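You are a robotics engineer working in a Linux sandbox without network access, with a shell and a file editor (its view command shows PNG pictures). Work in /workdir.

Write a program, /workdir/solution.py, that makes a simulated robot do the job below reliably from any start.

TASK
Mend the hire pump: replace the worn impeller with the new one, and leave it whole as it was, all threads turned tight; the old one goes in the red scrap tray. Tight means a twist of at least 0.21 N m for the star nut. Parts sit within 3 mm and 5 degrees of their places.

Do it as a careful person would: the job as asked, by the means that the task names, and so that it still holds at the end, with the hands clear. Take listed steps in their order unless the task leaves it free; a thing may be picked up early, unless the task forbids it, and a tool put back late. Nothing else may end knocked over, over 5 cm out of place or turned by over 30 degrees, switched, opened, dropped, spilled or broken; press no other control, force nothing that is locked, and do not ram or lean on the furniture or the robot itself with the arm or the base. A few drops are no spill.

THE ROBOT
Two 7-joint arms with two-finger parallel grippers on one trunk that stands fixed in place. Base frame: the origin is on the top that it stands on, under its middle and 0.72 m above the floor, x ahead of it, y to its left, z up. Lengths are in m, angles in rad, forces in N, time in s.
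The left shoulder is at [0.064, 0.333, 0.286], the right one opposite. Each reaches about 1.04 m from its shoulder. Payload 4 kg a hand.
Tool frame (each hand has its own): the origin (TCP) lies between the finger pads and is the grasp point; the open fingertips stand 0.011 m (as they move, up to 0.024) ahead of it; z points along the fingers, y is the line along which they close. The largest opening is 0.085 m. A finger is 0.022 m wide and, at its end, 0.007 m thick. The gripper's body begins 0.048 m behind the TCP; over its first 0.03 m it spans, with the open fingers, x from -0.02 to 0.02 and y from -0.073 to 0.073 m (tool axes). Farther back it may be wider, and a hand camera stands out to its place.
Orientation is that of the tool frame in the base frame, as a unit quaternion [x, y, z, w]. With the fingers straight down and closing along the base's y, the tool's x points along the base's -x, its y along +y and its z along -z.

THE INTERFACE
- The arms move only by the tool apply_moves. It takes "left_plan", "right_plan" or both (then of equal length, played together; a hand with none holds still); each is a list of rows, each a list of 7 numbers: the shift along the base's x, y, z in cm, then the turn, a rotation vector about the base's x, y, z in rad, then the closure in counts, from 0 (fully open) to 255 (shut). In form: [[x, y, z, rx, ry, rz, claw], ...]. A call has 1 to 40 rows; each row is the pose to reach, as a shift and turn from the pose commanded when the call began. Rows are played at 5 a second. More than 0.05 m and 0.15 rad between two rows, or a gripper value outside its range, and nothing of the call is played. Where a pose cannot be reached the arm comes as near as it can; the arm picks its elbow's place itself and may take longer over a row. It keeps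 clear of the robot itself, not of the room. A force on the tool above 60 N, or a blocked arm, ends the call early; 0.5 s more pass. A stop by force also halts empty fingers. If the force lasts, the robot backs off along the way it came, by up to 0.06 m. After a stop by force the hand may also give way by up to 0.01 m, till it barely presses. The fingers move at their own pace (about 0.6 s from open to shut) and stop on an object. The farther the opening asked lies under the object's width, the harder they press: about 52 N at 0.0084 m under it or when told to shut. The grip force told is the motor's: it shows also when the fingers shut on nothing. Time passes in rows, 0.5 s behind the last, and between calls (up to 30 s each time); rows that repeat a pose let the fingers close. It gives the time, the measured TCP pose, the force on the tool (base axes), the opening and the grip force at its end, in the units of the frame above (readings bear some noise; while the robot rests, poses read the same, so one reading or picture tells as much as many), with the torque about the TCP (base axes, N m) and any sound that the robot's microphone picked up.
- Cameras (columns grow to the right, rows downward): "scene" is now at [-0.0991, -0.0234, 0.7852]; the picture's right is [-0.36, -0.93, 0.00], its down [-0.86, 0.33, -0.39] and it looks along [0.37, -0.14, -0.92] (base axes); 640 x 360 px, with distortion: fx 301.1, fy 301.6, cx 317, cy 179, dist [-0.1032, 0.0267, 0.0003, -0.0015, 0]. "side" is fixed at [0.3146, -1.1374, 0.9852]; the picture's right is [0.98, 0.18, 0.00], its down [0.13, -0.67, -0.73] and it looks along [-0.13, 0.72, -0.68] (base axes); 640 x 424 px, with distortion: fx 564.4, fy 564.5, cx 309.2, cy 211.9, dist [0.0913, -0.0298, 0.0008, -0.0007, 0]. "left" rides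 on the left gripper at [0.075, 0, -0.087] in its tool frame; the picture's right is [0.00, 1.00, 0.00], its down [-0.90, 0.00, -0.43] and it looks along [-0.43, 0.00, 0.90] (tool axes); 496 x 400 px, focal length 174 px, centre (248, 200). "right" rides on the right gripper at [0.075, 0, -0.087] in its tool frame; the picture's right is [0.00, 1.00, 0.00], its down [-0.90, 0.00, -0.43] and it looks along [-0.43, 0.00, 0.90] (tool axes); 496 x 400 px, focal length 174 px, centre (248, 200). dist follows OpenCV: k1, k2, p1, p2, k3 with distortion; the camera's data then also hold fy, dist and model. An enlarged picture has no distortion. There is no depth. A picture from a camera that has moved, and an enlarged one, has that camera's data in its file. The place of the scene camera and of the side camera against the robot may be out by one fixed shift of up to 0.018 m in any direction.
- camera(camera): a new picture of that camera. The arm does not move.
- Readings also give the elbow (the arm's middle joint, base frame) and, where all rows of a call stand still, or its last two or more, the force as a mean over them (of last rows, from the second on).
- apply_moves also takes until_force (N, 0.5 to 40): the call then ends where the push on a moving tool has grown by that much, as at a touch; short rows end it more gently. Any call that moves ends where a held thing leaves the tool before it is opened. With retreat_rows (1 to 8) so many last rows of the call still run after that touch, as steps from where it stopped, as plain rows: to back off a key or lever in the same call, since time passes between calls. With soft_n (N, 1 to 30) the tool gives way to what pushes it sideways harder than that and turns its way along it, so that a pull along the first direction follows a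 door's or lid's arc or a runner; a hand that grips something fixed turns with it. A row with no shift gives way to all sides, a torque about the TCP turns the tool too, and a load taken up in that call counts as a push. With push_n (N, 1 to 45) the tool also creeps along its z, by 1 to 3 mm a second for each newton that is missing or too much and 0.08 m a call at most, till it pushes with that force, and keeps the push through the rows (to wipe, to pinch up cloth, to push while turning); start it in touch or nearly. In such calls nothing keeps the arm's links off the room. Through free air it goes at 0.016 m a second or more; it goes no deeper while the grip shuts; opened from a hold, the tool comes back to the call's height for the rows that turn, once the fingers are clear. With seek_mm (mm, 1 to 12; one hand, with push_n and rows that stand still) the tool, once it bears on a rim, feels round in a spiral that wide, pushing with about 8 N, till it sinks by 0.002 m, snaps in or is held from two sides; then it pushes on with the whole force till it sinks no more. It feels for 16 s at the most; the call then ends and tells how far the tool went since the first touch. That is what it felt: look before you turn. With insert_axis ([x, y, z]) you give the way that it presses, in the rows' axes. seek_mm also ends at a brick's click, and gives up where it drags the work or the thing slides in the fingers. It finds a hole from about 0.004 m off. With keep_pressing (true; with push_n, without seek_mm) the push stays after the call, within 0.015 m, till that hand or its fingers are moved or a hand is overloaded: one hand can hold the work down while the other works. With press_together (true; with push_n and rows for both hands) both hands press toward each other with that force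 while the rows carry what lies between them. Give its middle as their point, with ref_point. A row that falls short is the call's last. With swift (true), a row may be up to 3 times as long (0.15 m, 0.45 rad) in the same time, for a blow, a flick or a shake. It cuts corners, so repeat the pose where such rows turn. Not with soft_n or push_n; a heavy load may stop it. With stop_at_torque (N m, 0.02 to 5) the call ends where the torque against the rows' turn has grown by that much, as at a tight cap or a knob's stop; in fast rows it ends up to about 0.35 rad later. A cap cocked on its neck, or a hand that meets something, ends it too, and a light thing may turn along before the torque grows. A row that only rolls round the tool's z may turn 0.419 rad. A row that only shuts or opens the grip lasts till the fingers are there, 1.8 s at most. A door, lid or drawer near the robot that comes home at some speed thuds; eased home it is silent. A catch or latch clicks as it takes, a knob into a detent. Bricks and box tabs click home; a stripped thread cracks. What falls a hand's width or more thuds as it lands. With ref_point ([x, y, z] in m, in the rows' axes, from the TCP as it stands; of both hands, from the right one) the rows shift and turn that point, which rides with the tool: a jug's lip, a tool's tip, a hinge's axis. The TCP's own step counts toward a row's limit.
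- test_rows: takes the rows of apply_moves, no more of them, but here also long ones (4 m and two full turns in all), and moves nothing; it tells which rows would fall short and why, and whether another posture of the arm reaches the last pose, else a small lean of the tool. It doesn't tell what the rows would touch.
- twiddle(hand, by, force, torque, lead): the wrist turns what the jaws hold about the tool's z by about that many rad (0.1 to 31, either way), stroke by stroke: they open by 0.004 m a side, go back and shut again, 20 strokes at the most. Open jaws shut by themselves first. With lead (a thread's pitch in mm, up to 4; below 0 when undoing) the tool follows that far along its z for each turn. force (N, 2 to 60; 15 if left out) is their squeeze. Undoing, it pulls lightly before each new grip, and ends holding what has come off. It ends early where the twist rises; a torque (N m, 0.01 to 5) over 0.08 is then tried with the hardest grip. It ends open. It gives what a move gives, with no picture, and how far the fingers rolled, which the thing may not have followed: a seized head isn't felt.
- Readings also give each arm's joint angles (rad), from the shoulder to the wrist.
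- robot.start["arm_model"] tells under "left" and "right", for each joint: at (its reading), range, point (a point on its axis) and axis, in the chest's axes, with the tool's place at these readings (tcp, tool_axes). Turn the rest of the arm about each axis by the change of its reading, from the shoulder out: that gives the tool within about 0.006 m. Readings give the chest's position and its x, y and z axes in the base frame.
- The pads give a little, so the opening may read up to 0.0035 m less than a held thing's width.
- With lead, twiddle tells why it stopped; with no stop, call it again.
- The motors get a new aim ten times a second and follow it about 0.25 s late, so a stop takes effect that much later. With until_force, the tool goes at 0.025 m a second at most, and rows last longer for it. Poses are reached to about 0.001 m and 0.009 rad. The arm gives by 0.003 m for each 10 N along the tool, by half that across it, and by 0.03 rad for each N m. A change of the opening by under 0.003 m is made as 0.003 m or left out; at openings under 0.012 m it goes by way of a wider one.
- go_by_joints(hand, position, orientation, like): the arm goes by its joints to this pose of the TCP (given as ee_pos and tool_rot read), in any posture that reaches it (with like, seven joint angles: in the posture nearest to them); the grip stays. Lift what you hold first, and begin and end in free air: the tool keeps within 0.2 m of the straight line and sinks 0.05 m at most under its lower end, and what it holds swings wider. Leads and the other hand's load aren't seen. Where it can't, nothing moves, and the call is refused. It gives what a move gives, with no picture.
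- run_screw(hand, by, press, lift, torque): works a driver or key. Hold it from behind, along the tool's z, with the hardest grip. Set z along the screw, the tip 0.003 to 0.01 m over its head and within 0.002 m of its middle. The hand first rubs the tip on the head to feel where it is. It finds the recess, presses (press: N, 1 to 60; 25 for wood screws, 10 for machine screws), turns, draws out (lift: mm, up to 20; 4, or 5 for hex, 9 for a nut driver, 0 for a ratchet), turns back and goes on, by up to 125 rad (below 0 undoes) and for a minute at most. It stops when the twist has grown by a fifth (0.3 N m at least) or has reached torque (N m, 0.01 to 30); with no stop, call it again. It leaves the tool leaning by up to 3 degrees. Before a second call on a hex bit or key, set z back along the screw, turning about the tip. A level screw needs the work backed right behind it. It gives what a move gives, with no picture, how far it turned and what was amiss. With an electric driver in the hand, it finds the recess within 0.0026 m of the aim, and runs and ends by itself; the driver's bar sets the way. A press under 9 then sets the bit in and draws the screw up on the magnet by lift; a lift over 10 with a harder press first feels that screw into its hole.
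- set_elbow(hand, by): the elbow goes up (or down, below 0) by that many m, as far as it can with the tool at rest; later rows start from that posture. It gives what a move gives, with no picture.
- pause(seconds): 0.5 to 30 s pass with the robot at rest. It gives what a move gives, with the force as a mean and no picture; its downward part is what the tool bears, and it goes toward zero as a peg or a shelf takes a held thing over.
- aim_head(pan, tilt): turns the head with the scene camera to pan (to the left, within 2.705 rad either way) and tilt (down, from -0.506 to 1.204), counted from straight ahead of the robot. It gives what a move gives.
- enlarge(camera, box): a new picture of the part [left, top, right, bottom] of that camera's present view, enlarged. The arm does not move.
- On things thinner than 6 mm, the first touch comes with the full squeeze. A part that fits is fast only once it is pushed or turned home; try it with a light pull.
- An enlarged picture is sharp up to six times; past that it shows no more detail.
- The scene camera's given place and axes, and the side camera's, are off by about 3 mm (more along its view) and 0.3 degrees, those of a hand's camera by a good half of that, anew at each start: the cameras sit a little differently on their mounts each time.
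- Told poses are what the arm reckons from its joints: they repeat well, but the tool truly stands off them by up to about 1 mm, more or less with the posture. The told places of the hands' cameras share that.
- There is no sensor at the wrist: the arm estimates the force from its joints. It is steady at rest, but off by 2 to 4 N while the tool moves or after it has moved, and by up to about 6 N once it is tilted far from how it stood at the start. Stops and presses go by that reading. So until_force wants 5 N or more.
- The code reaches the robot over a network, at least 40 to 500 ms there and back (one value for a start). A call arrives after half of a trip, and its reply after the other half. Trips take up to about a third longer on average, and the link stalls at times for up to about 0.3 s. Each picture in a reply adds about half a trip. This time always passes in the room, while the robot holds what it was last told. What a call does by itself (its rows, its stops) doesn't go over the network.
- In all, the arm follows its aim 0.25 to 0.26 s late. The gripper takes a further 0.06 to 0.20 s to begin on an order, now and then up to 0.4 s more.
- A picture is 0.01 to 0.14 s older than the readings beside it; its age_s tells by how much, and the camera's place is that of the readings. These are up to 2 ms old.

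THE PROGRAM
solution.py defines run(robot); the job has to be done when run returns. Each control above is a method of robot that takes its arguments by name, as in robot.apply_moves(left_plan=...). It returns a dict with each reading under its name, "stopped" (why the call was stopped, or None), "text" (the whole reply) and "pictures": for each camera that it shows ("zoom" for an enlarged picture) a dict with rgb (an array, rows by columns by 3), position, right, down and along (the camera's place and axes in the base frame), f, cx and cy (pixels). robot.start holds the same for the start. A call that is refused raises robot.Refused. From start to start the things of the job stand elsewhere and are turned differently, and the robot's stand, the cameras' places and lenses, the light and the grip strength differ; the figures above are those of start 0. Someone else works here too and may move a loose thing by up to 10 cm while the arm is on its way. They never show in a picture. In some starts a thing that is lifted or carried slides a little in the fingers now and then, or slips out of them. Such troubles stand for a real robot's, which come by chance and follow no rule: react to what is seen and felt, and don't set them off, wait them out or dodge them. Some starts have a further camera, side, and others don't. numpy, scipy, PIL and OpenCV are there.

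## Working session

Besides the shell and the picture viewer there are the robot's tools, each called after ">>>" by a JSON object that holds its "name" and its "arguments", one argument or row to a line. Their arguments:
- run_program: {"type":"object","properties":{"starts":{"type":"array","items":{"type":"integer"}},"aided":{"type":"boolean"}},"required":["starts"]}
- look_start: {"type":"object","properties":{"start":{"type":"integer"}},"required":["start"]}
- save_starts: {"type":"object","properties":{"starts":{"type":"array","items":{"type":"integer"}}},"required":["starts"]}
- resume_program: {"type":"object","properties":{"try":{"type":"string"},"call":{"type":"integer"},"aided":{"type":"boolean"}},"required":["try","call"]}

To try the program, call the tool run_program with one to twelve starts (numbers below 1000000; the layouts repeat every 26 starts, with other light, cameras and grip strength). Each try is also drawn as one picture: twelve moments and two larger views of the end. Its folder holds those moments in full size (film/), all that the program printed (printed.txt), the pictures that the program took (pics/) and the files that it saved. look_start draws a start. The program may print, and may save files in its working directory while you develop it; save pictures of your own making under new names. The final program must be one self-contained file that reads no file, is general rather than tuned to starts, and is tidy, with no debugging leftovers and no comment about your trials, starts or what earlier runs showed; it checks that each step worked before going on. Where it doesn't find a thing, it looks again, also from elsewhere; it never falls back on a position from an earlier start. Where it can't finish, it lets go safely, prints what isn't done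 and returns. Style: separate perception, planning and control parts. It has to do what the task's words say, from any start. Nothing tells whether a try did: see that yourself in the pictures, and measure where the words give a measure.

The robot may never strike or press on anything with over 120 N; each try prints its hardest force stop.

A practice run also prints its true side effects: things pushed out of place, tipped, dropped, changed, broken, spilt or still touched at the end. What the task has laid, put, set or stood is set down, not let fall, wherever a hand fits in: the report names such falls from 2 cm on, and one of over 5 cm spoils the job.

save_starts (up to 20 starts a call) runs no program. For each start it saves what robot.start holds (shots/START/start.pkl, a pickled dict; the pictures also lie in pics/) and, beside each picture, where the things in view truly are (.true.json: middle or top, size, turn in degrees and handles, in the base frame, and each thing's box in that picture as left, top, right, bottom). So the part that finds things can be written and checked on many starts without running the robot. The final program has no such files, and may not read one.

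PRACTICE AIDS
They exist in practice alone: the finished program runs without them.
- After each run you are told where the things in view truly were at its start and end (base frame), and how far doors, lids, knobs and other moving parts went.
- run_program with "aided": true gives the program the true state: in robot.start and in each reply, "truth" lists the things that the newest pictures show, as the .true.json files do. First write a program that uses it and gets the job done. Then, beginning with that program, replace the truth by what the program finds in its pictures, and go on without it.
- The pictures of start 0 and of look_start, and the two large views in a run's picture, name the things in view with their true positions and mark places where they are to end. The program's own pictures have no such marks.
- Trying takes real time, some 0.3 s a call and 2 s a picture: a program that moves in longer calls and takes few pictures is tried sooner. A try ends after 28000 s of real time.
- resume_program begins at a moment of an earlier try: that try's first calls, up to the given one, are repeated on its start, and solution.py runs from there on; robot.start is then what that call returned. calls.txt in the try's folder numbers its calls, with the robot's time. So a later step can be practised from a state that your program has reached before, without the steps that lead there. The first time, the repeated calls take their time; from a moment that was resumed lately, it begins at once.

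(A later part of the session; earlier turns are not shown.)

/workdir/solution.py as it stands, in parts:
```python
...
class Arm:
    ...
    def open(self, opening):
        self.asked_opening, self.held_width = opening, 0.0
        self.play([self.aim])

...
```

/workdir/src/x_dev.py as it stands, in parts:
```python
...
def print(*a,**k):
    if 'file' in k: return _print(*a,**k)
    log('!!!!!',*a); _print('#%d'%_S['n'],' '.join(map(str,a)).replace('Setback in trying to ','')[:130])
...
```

```bash
cd /workdir && ls && wc -l solution.py src/*.py && python3 -c "import ast;ast.parse(open('solution.py').read());print('ok')"
```

```text
__pycache__
build.py
core.py
dbg.py
devlib.py
dry.py
lg.py
lq.sh
mont.py
pics
runs
shots
slips.py
solution.py
src
start0
t1.py
t10.py
t11.py
t12.py
t13.py
t14.py
t15.py
t16.py
t17.py
t18.py
t19.py
t2.py
t20.py
t21.py
t22.py
t23.py
t24.py
t25.py
t26.py
t27.py
t28.py
t3.py
t4.py
t5.py
t6.py
t7.py
t8.py
t9.py
tools_dump.py
topview.py
tq.py
  1938 solution.py
   276 src/a_geometry.py
   503 src/b_perception.py
   454 src/c_planning.py
   514 src/d_control.py
   191 src/e_job.py
    88 src/x_dev.py
    12 src/x_resume.py
    40 src/x_survey.py
    19 src/x_t.py
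    11 src/x_u.py
  4046 total
ok
```

```bash
cd /workdir && sed -n 1,520p solution.py
```

```text
"""Replace the worn impeller of the hire pump and put the pump together again.

Parts: geometry, perception, planning, control, and the job itself.
Lengths are in m, angles in rad, forces in N; poses are in the robot's base frame.
"""
from contextlib import suppress
from copy import copy
from dataclasses import dataclass, field, replace
from functools import cached_property, partial
from heapq import heappop, heappush
from itertools import chain, islice, product

import cv2
import numpy as np
from scipy import ndimage
from scipy.spatial.transform import Rotation

# ================================================================== geometry

UP = np.array([0.0, 0.0, 1.0])
FINGERS_DOWN = np.diag([-1.0, 1.0, -1.0])


def wrap(angle, period=2 * np.pi):
    return (angle + period / 2) % period - period / 2


def turn(vector):
    return Rotation.from_rotvec(vector).as_matrix()


def turn_vector(matrix):
    return Rotation.from_matrix(matrix).as_rotvec()


def unit(vectors):
    return vectors / np.maximum(np.linalg.norm(vectors, axis=-1, keepdims=True), 1e-12)


class Pose:
    """A rigid placement, or a stack of them: position p and rotation matrix R."""

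    def __init__(self, p=(0.0, 0.0, 0.0), R=np.eye(3)):
        self.p = np.array(p, float)
        self.R = np.array(R, float)

    @classmethod
    def level(cls, x, y, z, yaw=0.0):
        return cls((x, y, z), turn(yaw * UP))

    @classmethod
    def stack(cls, poses):
        return cls([pose.p for pose in poses], [pose.R for pose in poses])

    @classmethod
    def every(cls, places, yaws):
        """A stack of level poses: each place with each yaw."""
        return cls(places, np.tile(np.eye(3), (len(places), 1, 1))).spun(yaws)

    def spun(self, angles):
        """Each pose of a stack turned about its own z axis by each of the angles."""
        return Pose(np.repeat(self.p, len(angles), 0), (self.R[:, None] @ turn(np.outer(angles, UP))).reshape(-1, 3, 3))

    def __getitem__(self, index):
        return Pose(self.p[index], self.R[index])

    def __matmul__(self, other):
        return Pose(self.p + self.R @ other.p, self.R @ other.R)

    def inverse(self):
        return Pose(-self.R.T @ self.p, self.R.T)

    def apply(self, points):
        return np.asarray(points) @ self.R.swapaxes(-1, -2) + (self.p if self.p.ndim == 1 else self.p[:, None])

    def nudged(self, change):
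        """Shifted by change[:3] and turned about its own origin by change[3:]."""
        return Pose(self.p + change[:3], turn(change[3:]) @ self.R)

    def raised(self, by):
        return Pose(self.p + by * UP, self.R)

    def turned_about(self, point, angle):
        """Turned about the vertical line through a point."""
        spin = turn(angle * UP)
        return Pose(point + spin @ (self.p - point), spin @ self.R)

    def levelled(self, z):
        return Pose.level(self.p[0], self.p[1], z, self.yaw)

    @property
    def yaw(self):
        return np.arctan2(self.R[..., 1, 0] - self.R[..., 0, 1], self.R[..., 0, 0] + self.R[..., 1, 1])

    @property
    def tilt(self):
        return np.arccos(np.clip(self.R[2, 2], -1, 1))


def apart(a, b):
    """Horizontal distance between two poses."""
    return np.linalg.norm(a.p[:2] - b.p[:2])


def alike(a, b):
    return np.abs(a.p - b.p).max() < 0.002 and np.abs(a.R - b.R).max() < 0.02


@dataclass(frozen=True)
class Solid:
    """An upright cylinder in a part's frame, with an optional bore or six lobes."""
    radius: float
    foot: float
    top: float
    x: float = 0.0
    bore: float = 0.0
    lobe: float = 0.0
    rims: str = "both"

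    def rim_points(self):
        """Points on the rims, their tangents, and the same points just off the surface."""
        heights = {"both": ((self.top, 1), (self.foot, -1)), "top": ((self.top, 1),)}
        for radius, side in ((self.radius, 1), (self.bore, -1)):
            for z, face in heights[self.rims] if radius else ():
                count = 90 if self.lobe else int(np.clip(radius / 0.0005, 20, 110))
                angle = np.linspace(0, 2 * np.pi, count, endpoint=False)
                outward = np.stack([np.cos(angle), np.sin(angle), 0 * angle], -1)
                points = outward * (radius + self.lobe * np.cos(6 * angle))[:, None] + (self.x, 0, z)
                tangents = unit(np.roll(points, -1, 0) - np.roll(points, 1, 0))
                yield points, tangents, points + 0.0002 * (side * outward + face * UP)

    def covers(self, points):
        """Whether points lie within the solid's plan."""
        x, y = points[..., 0] - self.x, points[..., 1]
        radial = np.hypot(x, y)
        return (radial >= self.bore) & (radial < self.radius + (self.lobe and self.lobe * np.cos(6 * np.arctan2(y, x))))

    def touches(self, points):
        return self.covers(points) & (points[:, 2] > self.foot - 0.0005) & (points[:, 2] < self.top + 0.0005)

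    def blocks(self, points, rays):
        """Whether the solid lies on each stretch from a point along its ray."""
        rise = np.where(np.abs(rays[:, 2]) < 1e-9, 1e-9, rays[:, 2])
        near, far = np.sort(np.clip((np.array([[self.foot], [self.top]]) - points[:, 2]) / rise, 0, 1), 0)
        nearest = -((points - (self.x, 0, 0)) * rays)[:, :2].sum(1) / np.maximum((rays[:, :2] ** 2).sum(1), 1e-12)
        stations = np.vstack([np.linspace(near, far, 7 if self.lobe else 3), np.clip(nearest, near, far)])
        return (far > near) & self.covers(points + stations[..., None] * rays).any(0)


class Shape:
    """A part as a union of solids, with the rims that show as edges in a picture.

    With a colour, given as weights of red, green and blue, only its outline in that colour counts.
    """

    def __init__(self, *solids, colour=None):
        self.solids, self.colour = solids, colour
        rims = []
        for solid in solids:
            for points, tangents, probes in solid.rim_points():
                bare = sum(other.touches(probes) * (other is not solid) for other in solids) == 0
                rims.append((points[bare], tangents[bare], probes[bare]))
        self.points, self.tangents, self.probes = (np.concatenate(column) for column in zip(*rims))
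        self.radius = max(abs(solid.x) + solid.radius + solid.lobe for solid in solids)
        self.height = max(solid.top for solid in solids)

    def visible_from(self, eye):
        ways = (1,) if self.colour is None else (1, -1)
        return ~np.any([solid.blocks(self.probes, way * (eye - self.probes)) for solid in self.solids for way in ways], 0)


def lifted(solids, by):
    return [replace(solid, foot=solid.foot + by, top=solid.top + by) for solid in solids]


# The pump's parts. Each frame has its origin under the part's middle and its x axis through the ears.
STUD_X, STUD_TOP, HOUSING_TOP = 0.078, 0.158, 0.134
FLANGE_RADIUS = 0.0678


def flange(thickness, bore=0.0):
    ears = [Solid(0.014, 0, thickness, x, bore=0.0035) for x in (-STUD_X, STUD_X)]
    return [Solid(FLANGE_RADIUS, 0, thickness, bore=bore)] + ears


BASKET = [Solid(0.035, 0.004, 0.030, rims="top"), Solid(0.018, 0.030, 0.048, rims="top")]
STRAINER_SHAPE = Shape(*flange(0.004), *BASKET)
PUMP_LID = Shape(*lifted([Solid(FLANGE_RADIUS, 0, 0.004), *BASKET], 0.139))
WEAR_PLATE_SHAPE = Shape(*flange(0.005, bore=0.017), Solid(0.024, 0.005, 0.023, bore=0.017, rims="top"))
IMPELLER_SHAPE = Shape(Solid(0.045, 0, 0.004), Solid(0.013, 0.004, 0.036, rims="top"))
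NUT_SHAPE = Shape(Solid(0.008, 0, 0.0113), Solid(0.0145, 0.0111, 0.0223, lobe=0.00125), Solid(0.012, 0.0223, 0.024, rims="top"),
                  colour=(0.7, -0.7, 0.0))


@dataclass(frozen=True)
class Block:
    """An upright obstacle: a rectangle with these half-sides, grown by a radius, up to a height."""
    pose: Pose
    half: tuple
    radius: float
    top: float

    def gap(self, points):
        """Horizontal distance of points from it."""
        local = (points[..., :2] - self.pose.p[:2]) @ turn(self.pose.yaw * UP)[:2, :2]
        return np.linalg.norm(np.maximum(np.abs(local) - self.half, 0), axis=-1) - self.radius

    def distance(self, points):
        aside, above = self.gap(points), points[..., 2] - self.top
        return np.hypot(np.maximum(aside, 0), np.maximum(above, 0)) + np.minimum(np.maximum(aside, above), 0)


@dataclass(frozen=True)
class Rod:
    """An obstacle: the line between two points, grown by a radius."""
    start: tuple
    end: tuple
    radius: float

    def distance(self, points):
        along, offset = np.subtract(self.end, self.start), points - self.start
        share = np.clip(offset @ along / (along @ along), 0, 1)
        return np.linalg.norm(offset - share[..., None] * along, axis=-1) - self.radius


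@dataclass(frozen=True)
class Kind:
    """What is known of one sort of part."""
    name: str
    shape: Shape
    colour: str
    disc: tuple         # radius and height of its widest round face
    period: float       # the turn after which it looks the same, 0 if any
    grip_height: float  # of the TCP over its foot
    grip_width: float
    middle: float       # height of the middle of its bulk
    seat: float         # height of its foot in the pump

    @property
    def has_ears(self):
        return self.period == np.pi

    @property
    def footprint(self):
        """Circles (x, radius) that it needs on the bench, with room for the fingers."""
        return np.array([(0, max(self.disc[0], 0.035))] + [(-STUD_X, 0.014), (STUD_X, 0.014)] * self.has_ears)

    def freed(self, pose):
        """A pose raised until the part is clear of the bench or, at the pump, of the studs."""
        return pose.raised(max(STUD_TOP + 0.012 - pose.p[2], 0.012) if pose.p[2] > HOUSING_TOP / 2 else 0.035)

    def blocks(self, pose):
        return [Block(pose @ Pose((solid.x, 0, 0)), (0, 0), solid.radius, pose.p[2] + max(solid.top, 0.018))
                for solid in self.shape.solids]


NUT = Kind("star nut", NUT_SHAPE, "red", (0.0155, 0.021), np.pi / 3, 0.029, 0.030, 0.015, 0.143)
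STRAINER = Kind("strainer", STRAINER_SHAPE, "black", (FLANGE_RADIUS, 0.004), np.pi, 0.058, 0.036, 0.01, 0.139)
WEAR_PLATE = Kind("wear plate", WEAR_PLATE_SHAPE, "grey", (FLANGE_RADIUS, 0.005), np.pi, 0.031, 0.048, 0.005, 0.134)
NEW_IMPELLER = Kind("new impeller", IMPELLER_SHAPE, "brass", (0.045, 0.004), 0.0, 0.046, 0.026, 0.009, 0.114)
WORN_IMPELLER = replace(NEW_IMPELLER, name="worn impeller", colour="rust")
NUT_RESTS = [Pose(), Pose((0, 0.015, 0.015), turn((np.pi / 2, 0, 0))), Pose((0, 0, NUT_SHAPE.height), turn((np.pi, 0, 0)))]
TRAY_HALF, TRAY_FLOOR, TRAY_RIM = (0.085, 0.07), 0.004, 0.03


def pump_blocks(pump):
    """The pump's foot, foot tabs, body, ears with their studs, and outlet; the outlet lies along its y axis."""
    return [Block(pump, (0.1, 0.085), 0, 0.015), Block(pump, (0.125, 0.012), 0, 0.02), Block(pump, (0, 0), 0.07, HOUSING_TOP),
            Block(pump, (STUD_X, 0), 0.016, STUD_TOP), Block(pump @ Pose((0, 0.09, 0)), (0.018, 0.028), 0, 0.136)]


def tray_blocks(tray):
    """The tray's floor and walls."""
    x, y = TRAY_HALF
    walls = [((side * x, 0, 0), (0, y)) for side in (-1, 1)] + [((0, side * y, 0), (x, 0)) for side in (-1, 1)]
    return [Block(tray, TRAY_HALF, 0, TRAY_FLOOR)] + [Block(tray @ Pose(middle), half, 0.002, TRAY_RIM) for middle, half in walls]


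# ================================================================ perception

def hand_boxes(opening):
    """The gripper as boxes (low corner, high corner) in its tool frame."""
    half = opening / 2
    fingers = [((-0.013, half - 0.001, -0.03), (0.013, half + 0.014, 0.026)),
               ((-0.021, half - 0.003, -0.09), (0.021, 0.08, -0.012))]
    mirrored = [((low[0], -high[1], low[2]), (high[0], -low[1], high[2])) for low, high in fingers]
    return np.array(fingers + mirrored + [((-0.023, -0.05, -0.09), (0.023, 0.05, -0.046))])


class View:
    """A picture with its camera; for a hand's camera also the tool's pose and opening."""

    def __init__(self, picture, tool=None, opening=0.0, correction=np.zeros(6)):
        self.rgb = np.asarray(picture["rgb"])
        self.told = camera_pose(picture)
        self.focal = np.array([picture["f"], picture.get("fy", picture["f"])])
        self.centre = np.array([picture["cx"], picture["cy"]])
        self.distortion = picture.get("dist")
        self.tool, self.opening = tool, opening
        self.correct(correction)
        self.tone = cv2.GaussianBlur(np.sqrt(self.rgb.astype(np.float32) / 255), (0, 0), 0.7)

    def correct(self, correction):
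        self.correction, self.camera = correction, self.told @ Pose().nudged(correction)

    def within(self, frame):
        """The same view with its poses given in another frame."""
        view, to_frame = copy(self), frame.inverse()
        view.told, view.camera, view.tool = to_frame @ self.told, to_frame @ self.camera, to_frame @ self.tool
        return view

    def project(self, points):
        local = (np.asarray(points) - self.camera.p) @ self.camera.R
        flat = np.clip(local[..., :2] / np.maximum(local[..., 2:], 1e-3), -5, 5)
        if self.distortion is not None:
            k1, k2, p1, p2, k3 = self.distortion
            x, y = flat[..., 0], flat[..., 1]
            r2 = x * x + y * y
            scale = 1 + r2 * (k1 + r2 * (k2 + r2 * k3))
            bent = np.stack([x * scale + 2 * p1 * x * y + p2 * (r2 + 2 * x * x),
                             y * scale + p1 * (r2 + 2 * y * y) + 2 * p2 * x * y], -1)
            flat = np.where(r2[..., None] < 3, bent, 5)
        return np.where(local[..., 2:] > 1e-3, flat * self.focal + self.centre - PIXEL_ORIGIN, -1e3)

    def pixel_size(self, point):
        return max((point - self.camera.p) @ self.camera.R[:, 2], 0.02) / self.focal[0]

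    def shows(self, points):
        """Whether points fall inside the picture and clear of the camera's own gripper."""
        pixels = self.project(points)
        seen = np.all((pixels > 2) & (pixels < np.array(self.rgb.shape[1::-1]) - 3), -1)
        if self.tool is not None:
            to_tool = self.tool.inverse()
            eye = to_tool.apply(self.camera.p)
            ray = to_tool.apply(points) - eye
            ray = np.where(np.abs(ray) < 1e-9, 1e-9, ray)
            for low, high in hand_boxes(self.opening):
                a, b = (low - eye) / ray, (high - eye) / ray
                seen &= np.minimum(a, b).max(-1) >= np.minimum(np.maximum(a, b).min(-1), 1)
        return seen

    @staticmethod
    def sample(image, pixels, border=cv2.BORDER_REPLICATE):
        pixels = pixels.astype(np.float32)
        return cv2.remap(image, pixels[..., 0], pixels[..., 1], cv2.INTER_LINEAR, borderMode=border)

    @cached_property
    def hues(self):
        """Log ratios of red to green and of green to blue, and brightness, with the cast seen on wood taken out."""
        red, green, blue = np.log(cv2.GaussianBlur(self.tone, (0, 0), 0.7) + 1e-3).transpose(2, 0, 1)
        hues, cast = np.stack([red - green, green - blue], -1), np.zeros(2)
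        for width in (0.07, 0.04):
            wood = (np.abs(hues - WOOD_HUE - cast).max(-1) < width) & (green > np.log(0.6))
            if wood.mean() > 0.03:
                cast = np.clip(np.median(hues[wood], 0) - WOOD_HUE, -0.055, 0.055)
        return np.dstack([hues - cast, self.tone.max(-1)])

    def mask(self, colour):
        return has_colour(self.hues, colour).astype(np.float32)

    def share(self, colour, points, of_seen=False):
        """The share of the points, or of those in view, that show a colour."""
        seen = self.shows(points)
        coloured = has_colour(self.sample(self.hues, self.project(points)[None])[0], colour)
        return np.sum(seen & coloured) / (max(seen.sum(), 8) if of_seen else len(points))


PIXEL_ORIGIN = 0.5
WOOD_HUE = np.array([0.096, 0.129])
COLOURS = {  # ranges of View.hues; a second one is for shade or glare
    "wood": [((0.06, 0.145), (0.075, 0.23), (0.55, 1.1))],
    "floor": [((0.0, 0.16), (0.23, 3.0), (0.55, 1.1))],
    "red": [((0.24, 3.0), (-0.2, 0.17), (0.45, 1.1)), ((0.5, 3.0), (-0.3, 0.5), (0.35, 1.1))],
    "blue": [((-3.0, -0.03), (-3.0, -0.12), (0.3, 1.1))],
    "brass": [((0.02, 0.45), (0.24, 3.0), (0.3, 1.1)), ((-0.08, 0.06), (-0.06, 3.0), (0.97, 1.1))],
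    "rust": [((0.04, 0.32), (-0.03, 0.24), (0.3, 0.78))],
    "black": [((-0.09, 0.07), (-0.16, 0.05), (0.0, 0.66))],
    "grey": [((-0.08, 0.055), (-0.15, 0.05), (0.52, 1.1))],
}


def has_colour(hues, colour):
    return np.any([np.all((hues > low) & (hues < high), -1) for low, high in map(np.transpose, COLOURS[colour])], 0)


def camera_pose(picture):
    axes = np.column_stack([picture["right"], picture["down"], picture["along"]])
    return Pose(picture["position"], turn(turn_vector(axes)))


class EdgeProfiles:
    """The edges found across a shape's visible rims in one view."""
    SAMPLES = 41

    def __init__(self, shape, pose, view, reach):
        self.view = view
        keep = shape.visible_from(pose.inverse().apply(view.camera.p)) & view.shows(pose.apply(shape.points))
        self.local = shape.points[keep]
        self.count = len(self.local)
        if not self.count:
            return
        points = pose.apply(self.local)
        self.pixels = view.project(points)
        along = unit(view.project(points + 1e-4 * shape.tangents[keep] @ pose.R.T) - self.pixels)
        self.across = along[:, ::-1] * (1, -1)
        self.scale = view.pixel_size(pose.p + shape.height / 2 * pose.R[:, 2])
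        self.span = max(reach / self.scale, 3.0)
        self.offsets = np.linspace(-self.span, self.span, max(self.SAMPLES, 2 * int(self.span * 1.5) + 1))
        line = self.pixels[:, None] + self.offsets[:, None] * self.across[:, None]
        step = sum(view.sample(view.tone, line + 0.7 * self.across[:, None] + side * along[:, None])
                   - view.sample(view.tone, line - 0.7 * self.across[:, None] + side * along[:, None])
                   for side in (-1.0, 0.0, 1.0))
        step = np.linalg.norm(step, axis=-1) if shape.colour is None else np.abs(step @ shape.colour)
        slope = ndimage.gaussian_filter1d(step / 3, 1.0, axis=1)
        crest = np.zeros(slope.shape, bool)
        crest[:, 1:-1] = (slope[:, 1:-1] >= slope[:, :-2]) & (slope[:, 1:-1] > slope[:, 2:])
        self.edges = crest * slope ** 2 / (slope ** 2 + EDGE_CONTRAST ** 2)

    def moved(self, pose):
        """How far, in pixels, each point has gone across its rim at another pose."""
        return ((self.view.project(pose.apply(self.local)) - self.pixels) * self.across).sum(-1)

    def score(self, shifts, blur):
        """Agreement with the edges for each row of shifts."""
        pitch = self.offsets[1] - self.offsets[0]
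        sigma = max(blur / self.scale, 0.6) / pitch
        soft = np.minimum(ndimage.gaussian_filter1d(self.edges, sigma, axis=1, mode="constant") * sigma * 2.5, 1)
        index = np.clip(np.rint((shifts + self.span) / pitch).astype(int), 0, len(self.offsets) - 1)
        return soft[np.arange(self.count), index].sum(-1)

    def nearest(self, blur):
        """Offset and weight of the likeliest edge of each point."""
        weights = self.edges * np.exp(-0.5 * (self.offsets / max(blur / self.scale, 0.8)) ** 2)
        return self.offsets[weights.argmax(1)], weights.max(1)


EDGE_CONTRAST = 0.025
SEARCH_CLOUD = np.random.default_rng(0).uniform(-1, 1, (1200, 6))


def pose_slopes(profiles, pose):
    return np.stack([profiles.moved(pose.nudged(1e-5 * axis)) for axis in np.eye(6)], -1) / 1e-5


def search(shape, views, pose, spread, trials=1200):
    """The pose in a box of half-widths `spread` that agrees best with the edges, and that agreement."""
    reach = max(spread[:3].max(), shape.radius * spread[3:].max())
    found = [profiles for profiles in (EdgeProfiles(shape, pose, view, 1.6 * reach) for view in views) if profiles.count]
    if not found:
        return pose, 0.0
    slopes = [pose_slopes(profiles, pose) for profiles in found]
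    best = np.zeros(6)
    for size in (1.0, 0.4):
        changes = np.vstack([best, best + size * spread * SEARCH_CLOUD[:trials]])
        scores = sum(profiles.score(changes @ slope.T, max(size * reach / 6, 0.0003))
                     for profiles, slope in zip(found, slopes))
        best = changes[scores.argmax()]
    return pose.nudged(best), scores.max() / sum(profiles.count for profiles in found)


def align(shape, views, pose, spread):
    while max(spread[:3].max(), shape.radius * spread[3:].max()) > 0.0007:
        pose, spread = search(shape, views, pose, spread)[0], 0.45 * spread
    return pose


def refine(shape, views, pose, prior, spread, mount_spread=np.zeros(6)):
    """Least-squares fit to the nearest edges. Returns the pose, the camera correction and the support.

    `spread` is how far the pose may be from `prior`; with `mount_spread` the views' common
    camera correction is solved for too. The support is the share of rim points that lie on an edge.
    """
    spread, correction, support = np.concatenate([spread, mount_spread]), views[0].correction, 0.0
    free = spread > 0
    for blur in (0.001, 0.0007, 0.0005, 0.0004, 0.0003, 0.0003):
        rows, targets, shares = [], [], []
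        for view in views:
            profiles = EdgeProfiles(shape, pose, view, 3 * blur)
            if profiles.count < 12:
                continue
            offsets, weights = profiles.nearest(blur)
            slopes = pose_slopes(profiles, pose)
            lever = turn_cross(pose.p - view.camera.p)
            to_pose = -np.block([[view.told.R, -lever @ view.told.R], [np.zeros((3, 3)), view.told.R]])
            gain = np.sqrt(weights * 60 / max(profiles.count, 60)) / max(0.0002 / profiles.scale, 0.35)
            rows.append(gain[:, None] * np.hstack([slopes, slopes @ to_pose])[:, free])
            targets.append(gain * offsets)
            shares.append(weights.mean())
        if not rows:
            return pose, correction, 0.0
        drift = np.concatenate([pose.p - prior.p, turn_vector(pose.R @ prior.R.T), correction])
        rows.append(np.diag(1 / spread[free]))
        targets.append(-drift[free] / spread[free])
        change = np.zeros(12)
        change[free] = np.linalg.lstsq(np.vstack(rows), np.concatenate(targets), rcond=None)[0]
        pose, correction, support = pose.nudged(change[:6]), correction + change[6:], np.mean(shares)
        if free[6:].any():
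            for view in views:
                view.correct(correction)
    return pose, correction, support


def turn_cross(vector):
    return np.cross(np.eye(3), vector)


def fit(shape, views, guess, shift, spin=0.0, tip=(0.0, 0.0)):
    """The pose near a guess at which the shape's rims lie on the views' edges, and its support.

    It may be up to `shift` (x, y, z) away, spun about its axis by up to `spin` and tipped by up to `tip` (x, y).
    """
    spread = np.array([*shift, *tip, spin])
    pose = align(shape, views, guess, spread * (1, 1, 1, 1, 1, 0))
    if spin:
        step = min(0.005 / shape.radius, 0.13)
        near = np.minimum(spread, (0.003, 0.003, 0.003, 0, 0, 0.7 * step))
        angles = np.linspace(-spin, spin, 2 * int(spin / step) + 3)
        pose, _ = max((search(shape, views, pose @ Pose.level(0, 0, 0, angle), near, 400) for angle in angles),
                      key=lambda result: result[1])
        pose = align(shape, views, pose, np.minimum(spread, [0.0015] * 3 + [0.0015 / shape.radius] * 3))
```

>>> {"name": "run_program", "arguments": {
  "starts": [104,131,158,188,220,243,270,301,330,361,367,397]
}}

```text
start 104: the program crashed; ended at 31 s after 50 calls; force stops 0; side effects: none; picture: runs/031_start104/film.png
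truly, at the start (base frame, m): wear plate middle [0.19, -0.2, 0.146], turned 90.0 degrees; strainer middle [0.19, -0.2, 0.163], turned 90.0 degrees; new impeller middle [0.144, 0.054, 0.018], turned 106.0 degrees; star nut middle [0.19, -0.278, 0.155], turned 90.0 degrees; star nut middle [0.19, -0.122, 0.155], turned 90.0 degrees; scrap top [0.2, -0.45, 0.004], turned 90.0 degrees; red scrap tray middle [0.2, -0.45, 0.015], turned 90.0 degrees
truly, at the end (base frame, m): wear plate middle [0.19, -0.2, 0.146], turned 90.0 degrees; strainer middle [0.19, -0.2, 0.163], turned 90.0 degrees; new impeller middle [0.144, 0.054, 0.018], turned 106.0 degrees; star nut middle [0.19, -0.278, 0.155], turned 90.0 degrees; star nut middle [0.19, -0.122, 0.155], turned 90.0 degrees; scrap top [0.2, -0.45, 0.004], turned 90.0 degrees; red scrap tray middle [0.2, -0.45, 0.015], turned 90.0 degrees
Setback in trying to find the pump: there is no free way for the hand
Setback in trying to find the pump: there is no free way for the hand
Setback in trying to find the pump: there is no free way for the hand
Setback in trying to find the pump: there is no free way for the hand
Setback in trying to find the pump: there is no free way for the hand
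Setback in trying to find the pump: there is no free way for the hand
Setback in trying to find the pump: there is no free way for the hand
Setback in trying to find the pump: there is no free way for the hand
Traceback (most recent call last):
  File "solution.py", line 1938, in run
    Job(robot).run()
    ~~~~~~~~~~~~~~^^
  File "solution.py", line 1783, in run
    self.give_up()
    ~~~~~~~~~~~~^^
  File "solution.py", line 1805, in give_up
    self.attempt("take the hand away", self.withdraw)
    ~~~~~~~~~~~~^^^^^^^^^^^^^^^^^^^^^^^^^^^^^^^^^^^^^
  File "solution.py", line 1795, in attempt
    step()
    ~~~~^^
  File "solution.py", line 1934, in withdraw
    self.hand.look_from(self.site.pump.p + 0.36 * UP)
                        ^^^^^^^^^^^^^^^^
AttributeError: 'NoneType' object has no attribute 'p'

start 131: the program ran to its end; ended at 1031 s after 631 calls; force stops 0; side effects: none; picture: runs/031_start131/film.png
truly, at the start (base frame, m): wear plate middle [0.19, -0.2, 0.146], turned 90.0 degrees; strainer middle [0.19, -0.2, 0.163], turned 90.0 degrees; new impeller middle [0.155, 0.025, 0.018], turned -147.0 degrees; star nut middle [0.19, -0.278, 0.155], turned 90.0 degrees; star nut middle [0.19, -0.122, 0.155], turned 90.0 degrees; scrap top [0.2, -0.45, 0.004], turned 90.0 degrees
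truly, at the end (base frame, m): wear plate middle [0.19, -0.201, 0.146], turned 90.0 degrees; strainer middle [0.19, -0.201, 0.163], turned 90.0 degrees; new impeller middle [0.19, -0.2, 0.132], turned 153.0 degrees; star nut middle [0.19, -0.278, 0.155], turned 149.0 degrees; star nut middle [0.19, -0.122, 0.155], turned -180.0 degrees; worn impeller middle [0.198, -0.435, 0.022], turned 90.0 degrees; scrap top [0.2, -0.45, 0.004], turned 90.0 degrees; red scrap tray middle [0.2, -0.45, 0.015], turned 90.0 degrees; leaflet middle [-0.163, -0.154, 0.133], turned 91.0 degrees
The pump has its new impeller and is whole and tight; the worn one lies in the scrap tray.

start 158: the program ran to its end; ended at 1033 s after 643 calls; force stops 0; side effects: none; picture: runs/031_start158/film.png
truly, at the start (base frame, m): wear plate middle [0.19, -0.2, 0.146], turned 90.0 degrees; strainer middle [0.19, -0.2, 0.163], turned 90.0 degrees; new impeller middle [0.148, 0.067, 0.018], turned -72.0 degrees; star nut middle [0.19, -0.278, 0.155], turned 90.0 degrees; star nut middle [0.19, -0.122, 0.155], turned 90.0 degrees; scrap top [0.2, -0.45, 0.004], turned 90.0 degrees
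truly, at the end (base frame, m): wear plate middle [0.191, -0.201, 0.146], turned 90.0 degrees; strainer middle [0.191, -0.201, 0.163], turned 90.0 degrees; new impeller middle [0.19, -0.2, 0.132], turned -162.0 degrees; star nut middle [0.19, -0.278, 0.155], turned 164.0 degrees; star nut middle [0.19, -0.122, 0.155], turned 165.0 degrees; worn impeller middle [0.198, -0.436, 0.022], turned 91.0 degrees; scrap top [0.2, -0.45, 0.004], turned 90.0 degrees; red scrap tray middle [0.2, -0.45, 0.015], turned 90.0 degrees
The pump has its new impeller and is whole and tight; the worn one lies in the scrap tray.

start 188: the program ran to its end; ended at 1012 s after 598 calls; force stops 0; side effects: none; picture: runs/031_start188/film.png
truly, at the start (base frame, m): wear plate middle [0.19, -0.1, 0.146], turned 90.0 degrees; strainer middle [0.19, -0.1, 0.163], turned 90.0 degrees; new impeller middle [0.105, 0.181, 0.018], turned 21.0 degrees; star nut middle [0.19, -0.178, 0.155], turned 90.0 degrees; star nut middle [0.19, -0.022, 0.155], turned 90.0 degrees; scrap top [0.2, -0.35, 0.004], turned 90.0 degrees
truly, at the end (base frame, m): wear plate middle [0.191, -0.1, 0.146], turned 90.0 degrees; strainer middle [0.191, -0.1, 0.163], turned 90.0 degrees; new impeller middle [0.19, -0.1, 0.132], turned -10.0 degrees; star nut middle [0.19, -0.178, 0.155], turned 163.0 degrees; star nut middle [0.19, -0.022, 0.155], turned 170.0 degrees; worn impeller middle [0.203, -0.334, 0.022], turned 105.0 degrees; scrap top [0.2, -0.35, 0.004], turned 90.0 degrees; red scrap tray middle [0.2, -0.35, 0.015], turned 90.0 degrees
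The pump has its new impeller and is whole and tight; the worn one lies in the scrap tray.

start 220: the program ran to its end; ended at 1101 s after 613 calls; force stops 0; side effects: none; picture: runs/031_start220/film.png
truly, at the start (base frame, m): wear plate middle [0.19, 0.0, 0.146], turned 90.0 degrees; strainer middle [0.19, 0.0, 0.163], turned 90.0 degrees; new impeller middle [0.012, 0.201, 0.018], turned -110.0 degrees; star nut middle [0.19, -0.078, 0.155], turned 90.0 degrees; star nut middle [0.19, 0.078, 0.155], turned 90.0 degrees; scrap top [0.2, -0.25, 0.004], turned 90.0 degrees; red scrap tray middle [0.2, -0.25, 0.015], turned 90.0 degrees
truly, at the end (base frame, m): wear plate middle [0.191, 0.0, 0.146], turned 90.0 degrees; strainer middle [0.191, 0.0, 0.163], turned 90.0 degrees; new impeller middle [0.19, 0.0, 0.132], turned -155.0 degrees; star nut middle [0.19, -0.078, 0.155], turned 180.0 degrees; star nut middle [0.19, 0.078, 0.155], turned 40.0 degrees; worn impeller middle [0.202, -0.235, 0.022], turned 90.0 degrees; scrap top [0.2, -0.25, 0.004], turned 90.0 degrees; red scrap tray middle [0.2, -0.25, 0.015], turned 90.0 degrees
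The pump has its new impeller and is whole and tight; the worn one lies in the scrap tray.

start 243: the program ran to its end; ended at 1125 s after 713 calls; force stops 0; side effects: none; picture: runs/031_start243/film.png
truly, at the start (base frame, m): wear plate middle [0.11, -0.1, 0.146], turned -90.0 degrees; strainer middle [0.11, -0.1, 0.163], turned -90.0 degrees; new impeller middle [0.257, -0.352, 0.018], turned -111.0 degrees; star nut middle [0.11, -0.022, 0.155], turned -90.0 degrees; star nut middle [0.11, -0.178, 0.155], turned -90.0 degrees; scrap top [0.1, 0.15, 0.004], turned -90.0 degrees; leaflet middle [0.462, -0.217, 0.133], turned -85.0 degrees
truly, at the end (base frame, m): wear plate middle [0.111, -0.1, 0.146], turned -90.0 degrees; strainer middle [0.111, -0.101, 0.163], turned -90.0 degrees; new impeller middle [0.11, -0.1, 0.132], turned -126.0 degrees; star nut middle [0.11, -0.022, 0.155], turned -81.0 degrees; star nut middle [0.11, -0.178, 0.155], turned -97.0 degrees; worn impeller middle [0.103, 0.134, 0.022], turned 60.0 degrees; scrap top [0.1, 0.15, 0.004], turned -90.0 degrees; red scrap tray middle [0.1, 0.15, 0.015], turned -90.0 degrees
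The pump has its new impeller and is whole and tight; the worn one lies in the scrap tray.

start 270: the program ran to its end; ended at 1177 s after 808 calls; force stops 0; side effects: none; picture: runs/031_start270/film.png
truly, at the start (base frame, m): wear plate middle [0.11, -0.1, 0.146], turned -90.0 degrees; strainer middle [0.11, -0.1, 0.163], turned -90.0 degrees; new impeller middle [0.215, -0.294, 0.018], turned 119.0 degrees; star nut middle [0.11, -0.022, 0.155], turned -90.0 degrees; star nut middle [0.11, -0.178, 0.155], turned -90.0 degrees; scrap top [0.1, 0.15, 0.004], turned -90.0 degrees; leaflet middle [0.503, -0.016, 0.133], turned -81.0 degrees
truly, at the end (base frame, m): wear plate middle [0.109, -0.1, 0.146], turned -90.0 degrees; strainer middle [0.109, -0.1, 0.163], turned -90.0 degrees; new impeller middle [0.11, -0.1, 0.132], turned 75.0 degrees; star nut middle [0.11, -0.022, 0.155], turned -81.0 degrees; star nut middle [0.11, -0.178, 0.155], turned -83.0 degrees; worn impeller middle [0.102, 0.134, 0.022], turned 59.0 degrees; scrap top [0.1, 0.15, 0.004], turned -90.0 degrees; red scrap tray middle [0.1, 0.15, 0.015], turned -90.0 degrees
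Setback in trying to refit the strainer: it slipped out of the fingers
Setback in trying to screw a star nut tight: it slipped out of the fingers
The pump has its new impeller and is whole and tight; the worn one lies in the scrap tray.

start 301: the program ran to its end; ended at 1123 s after 734 calls; force stops 0; side effects: none; picture: runs/031_start301/film.png
truly, at the start (base frame, m): wear plate middle [0.11, -0.1, 0.146], turned -90.0 degrees; strainer middle [0.11, -0.1, 0.163], turned -90.0 degrees; new impeller middle [0.213, -0.282, 0.018], turned 57.0 degrees; star nut middle [0.11, -0.022, 0.155], turned -90.0 degrees; star nut middle [0.11, -0.178, 0.155], turned -90.0 degrees; scrap top [0.1, 0.15, 0.004], turned -90.0 degrees; leaflet middle [0.456, -0.201, 0.133], turned -102.0 degrees
truly, at the end (base frame, m): wear plate middle [0.11, -0.1, 0.146], turned -90.0 degrees; strainer middle [0.111, -0.1, 0.163], turned -90.0 degrees; new impeller middle [0.11, -0.1, 0.132], turned 58.0 degrees; star nut middle [0.11, -0.022, 0.155], turned -64.0 degrees; star nut middle [0.11, -0.178, 0.155], turned -87.0 degrees; worn impeller middle [0.103, 0.129, 0.022], turned -60.0 degrees; scrap top [0.1, 0.15, 0.004], turned -90.0 degrees; red scrap tray middle [0.1, 0.15, 0.015], turned -90.0 degrees; leaflet middle [0.456, -0.201, 0.133], turned -102.0 degrees
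The pump has its new impeller and is whole and tight; the worn one lies in the scrap tray.

start 330: the program ran to its end; ended at 994 s after 706 calls; force stops 0; side effects: none; picture: runs/031_start330/film.png
truly, at the start (base frame, m): wear plate middle [0.11, -0.1, 0.146], turned -90.0 degrees; strainer middle [0.11, -0.1, 0.163], turned -90.0 degrees; new impeller middle [0.191, -0.266, 0.018], turned -62.0 degrees; star nut middle [0.11, -0.022, 0.155], turned -90.0 degrees; star nut middle [0.11, -0.178, 0.155], turned -90.0 degrees; scrap top [0.1, 0.15, 0.004], turned -90.0 degrees; leaflet middle [0.483, -0.066, 0.133], turned -96.0 degrees
truly, at the end (base frame, m): wear plate middle [0.11, -0.1, 0.146], turned -90.0 degrees; strainer middle [0.111, -0.1, 0.163], turned -90.0 degrees; new impeller middle [0.11, -0.1, 0.132], turned -62.0 degrees; star nut middle [0.11, -0.022, 0.155], turned -65.0 degrees; star nut middle [0.11, -0.178, 0.155], turned -83.0 degrees; worn impeller middle [0.103, 0.13, 0.022], turned -60.0 degrees; scrap top [0.1, 0.15, 0.004], turned -90.0 degrees; red scrap tray middle [0.1, 0.15, 0.015], turned -90.0 degrees
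The pump has its new impeller and is whole and tight; the worn one lies in the scrap tray.

start 361: the program ran to its end; ended at 1360 s after 696 calls; force stops 0; side effects: none; picture: runs/031_start361/film.png
truly, at the start (base frame, m): wear plate middle [0.11, -0.1, 0.146], turned -90.0 degrees; strainer middle [0.11, -0.1, 0.163], turned -90.0 degrees; new impeller middle [0.192, -0.322, 0.018], turned 107.0 degrees; star nut middle [0.11, -0.022, 0.155], turned -90.0 degrees; star nut middle [0.11, -0.178, 0.155], turned -90.0 degrees; scrap top [0.1, 0.15, 0.004], turned -90.0 degrees; leaflet middle [0.503, -0.119, 0.133], turned -89.0 degrees
truly, at the end (base frame, m): wear plate middle [0.111, -0.101, 0.146], turned -90.0 degrees; strainer middle [0.11, -0.101, 0.163], turned -90.0 degrees; new impeller middle [0.11, -0.1, 0.132], turned 1.0 degrees; star nut middle [0.11, -0.022, 0.155], turned -61.0 degrees; star nut middle [0.11, -0.178, 0.155], turned -23.0 degrees; worn impeller middle [0.102, 0.129, 0.022], turned -60.0 degrees; scrap top [0.1, 0.15, 0.004], turned -90.0 degrees; red scrap tray middle [0.1, 0.15, 0.015], turned -90.0 degrees
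The pump has its new impeller and is whole and tight; the worn one lies in the scrap tray.

start 367: the program ran to its end; ended at 906 s after 593 calls; force stops 0; side effects: none; picture: runs/031_start367/film.png
truly, at the start (base frame, m): wear plate middle [0.382, 0.028, 0.146], turned 135.0 degrees; strainer middle [0.382, 0.028, 0.163], turned 135.0 degrees; new impeller middle [0.204, 0.199, 0.018], turned 94.0 degrees; star nut middle [0.437, -0.027, 0.155], turned 135.0 degrees; star nut middle [0.327, 0.084, 0.155], turned 135.0 degrees; scrap top [0.566, -0.141, 0.004], turned 135.0 degrees; leaflet middle [0.261, -0.218, 0.133], turned 139.0 degrees
truly, at the end (base frame, m): wear plate middle [0.382, 0.028, 0.146], turned 135.0 degrees; strainer middle [0.382, 0.028, 0.163], turned 135.0 degrees; new impeller middle [0.382, 0.028, 0.132], turned 93.0 degrees; star nut middle [0.437, -0.027, 0.155], turned -139.0 degrees; star nut middle [0.327, 0.084, 0.155], turned -144.0 degrees; worn impeller middle [0.552, -0.127, 0.022], turned 135.0 degrees; scrap top [0.566, -0.141, 0.004], turned 135.0 degrees; leaflet middle [0.261, -0.218, 0.133], turned 139.0 degrees; electric cross screwdriver middle [-0.011, -0.874, 0.159], turned -45.0 degrees; red scrap tray middle [0.566, -0.141, 0.015], turned 135.0 degrees
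The pump has its new impeller and is whole and tight; the worn one lies in the scrap tray.

start 397: the program ran to its end; ended at 775 s after 497 calls; force stops 0; side effects: none; picture: runs/031_start397/film.png
truly, at the start (base frame, m): wear plate middle [0.417, -0.007, 0.146], turned 135.0 degrees; strainer middle [0.417, -0.007, 0.163], turned 135.0 degrees; new impeller middle [0.305, 0.192, 0.018], turned -113.0 degrees; star nut middle [0.472, -0.062, 0.155], turned 135.0 degrees; star nut middle [0.362, 0.048, 0.155], turned 135.0 degrees; scrap top [0.601, -0.177, 0.004], turned 135.0 degrees; leaflet middle [0.288, -0.259, 0.133], turned 137.0 degrees
truly, at the end (base frame, m): wear plate middle [0.16, 0.118, 0.012], turned 30.0 degrees; strainer middle [0.21, 0.289, 0.024], turned 90.0 degrees; new impeller middle [0.305, 0.192, 0.018], turned -113.0 degrees; star nut middle [0.601, -0.019, 0.012], turned -124.0 degrees; star nut middle [0.221, 0.039, 0.012], turned 134.0 degrees; worn impeller middle [0.456, -0.201, 0.018], turned -163.0 degrees; scrap top [0.603, -0.183, 0.004], turned 135.0 degrees; leaflet middle [0.288, -0.259, 0.133], turned 137.0 degrees; electric cross screwdriver middle [0.024, -0.909, 0.159], turned -45.0 degrees; red scrap tray middle [0.603, -0.183, 0.015], turned 135.0 degrees; leaflet middle [-0.107, -0.531, 0.133], turned -45.0 degrees; way bar (green end pushed in: it drives in; red: o middle [0.021, -0.913, 0.108], slid to 0.005 (shut -0.005, open 0.005)
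truly, parts that move: way bar (green end pushed in: it drives in; red: o slides from -5 (shut) to 5 (open) mm: 5 at the start, 5 to 5 on the way, 5 at the end
Setback in trying to put the worn impeller in the scrap tray: there is no free way for the hand
Setback in trying to put the worn impeller in the scrap tray: something is in the way
Setback in trying to put the worn impeller in the scrap tray: something is in the way
Setback in trying to put the worn impeller in the scrap tray: something is in the way
Setback in trying to put the worn impeller in the scrap tray: something is in the way
Setback in trying to put the worn impeller in the scrap tray: something is in the way
Setback in trying to put the worn impeller in the scrap tray: something is in the way
Setback in trying to put the worn impeller in the scrap tray: something is in the way
Not done: put the worn impeller in the scrap tray; fit the new impeller; press the new impeller home; refit the wear plate; refit the strainer; screw a star nut tight; screw a star nut tight; take the hand away
```

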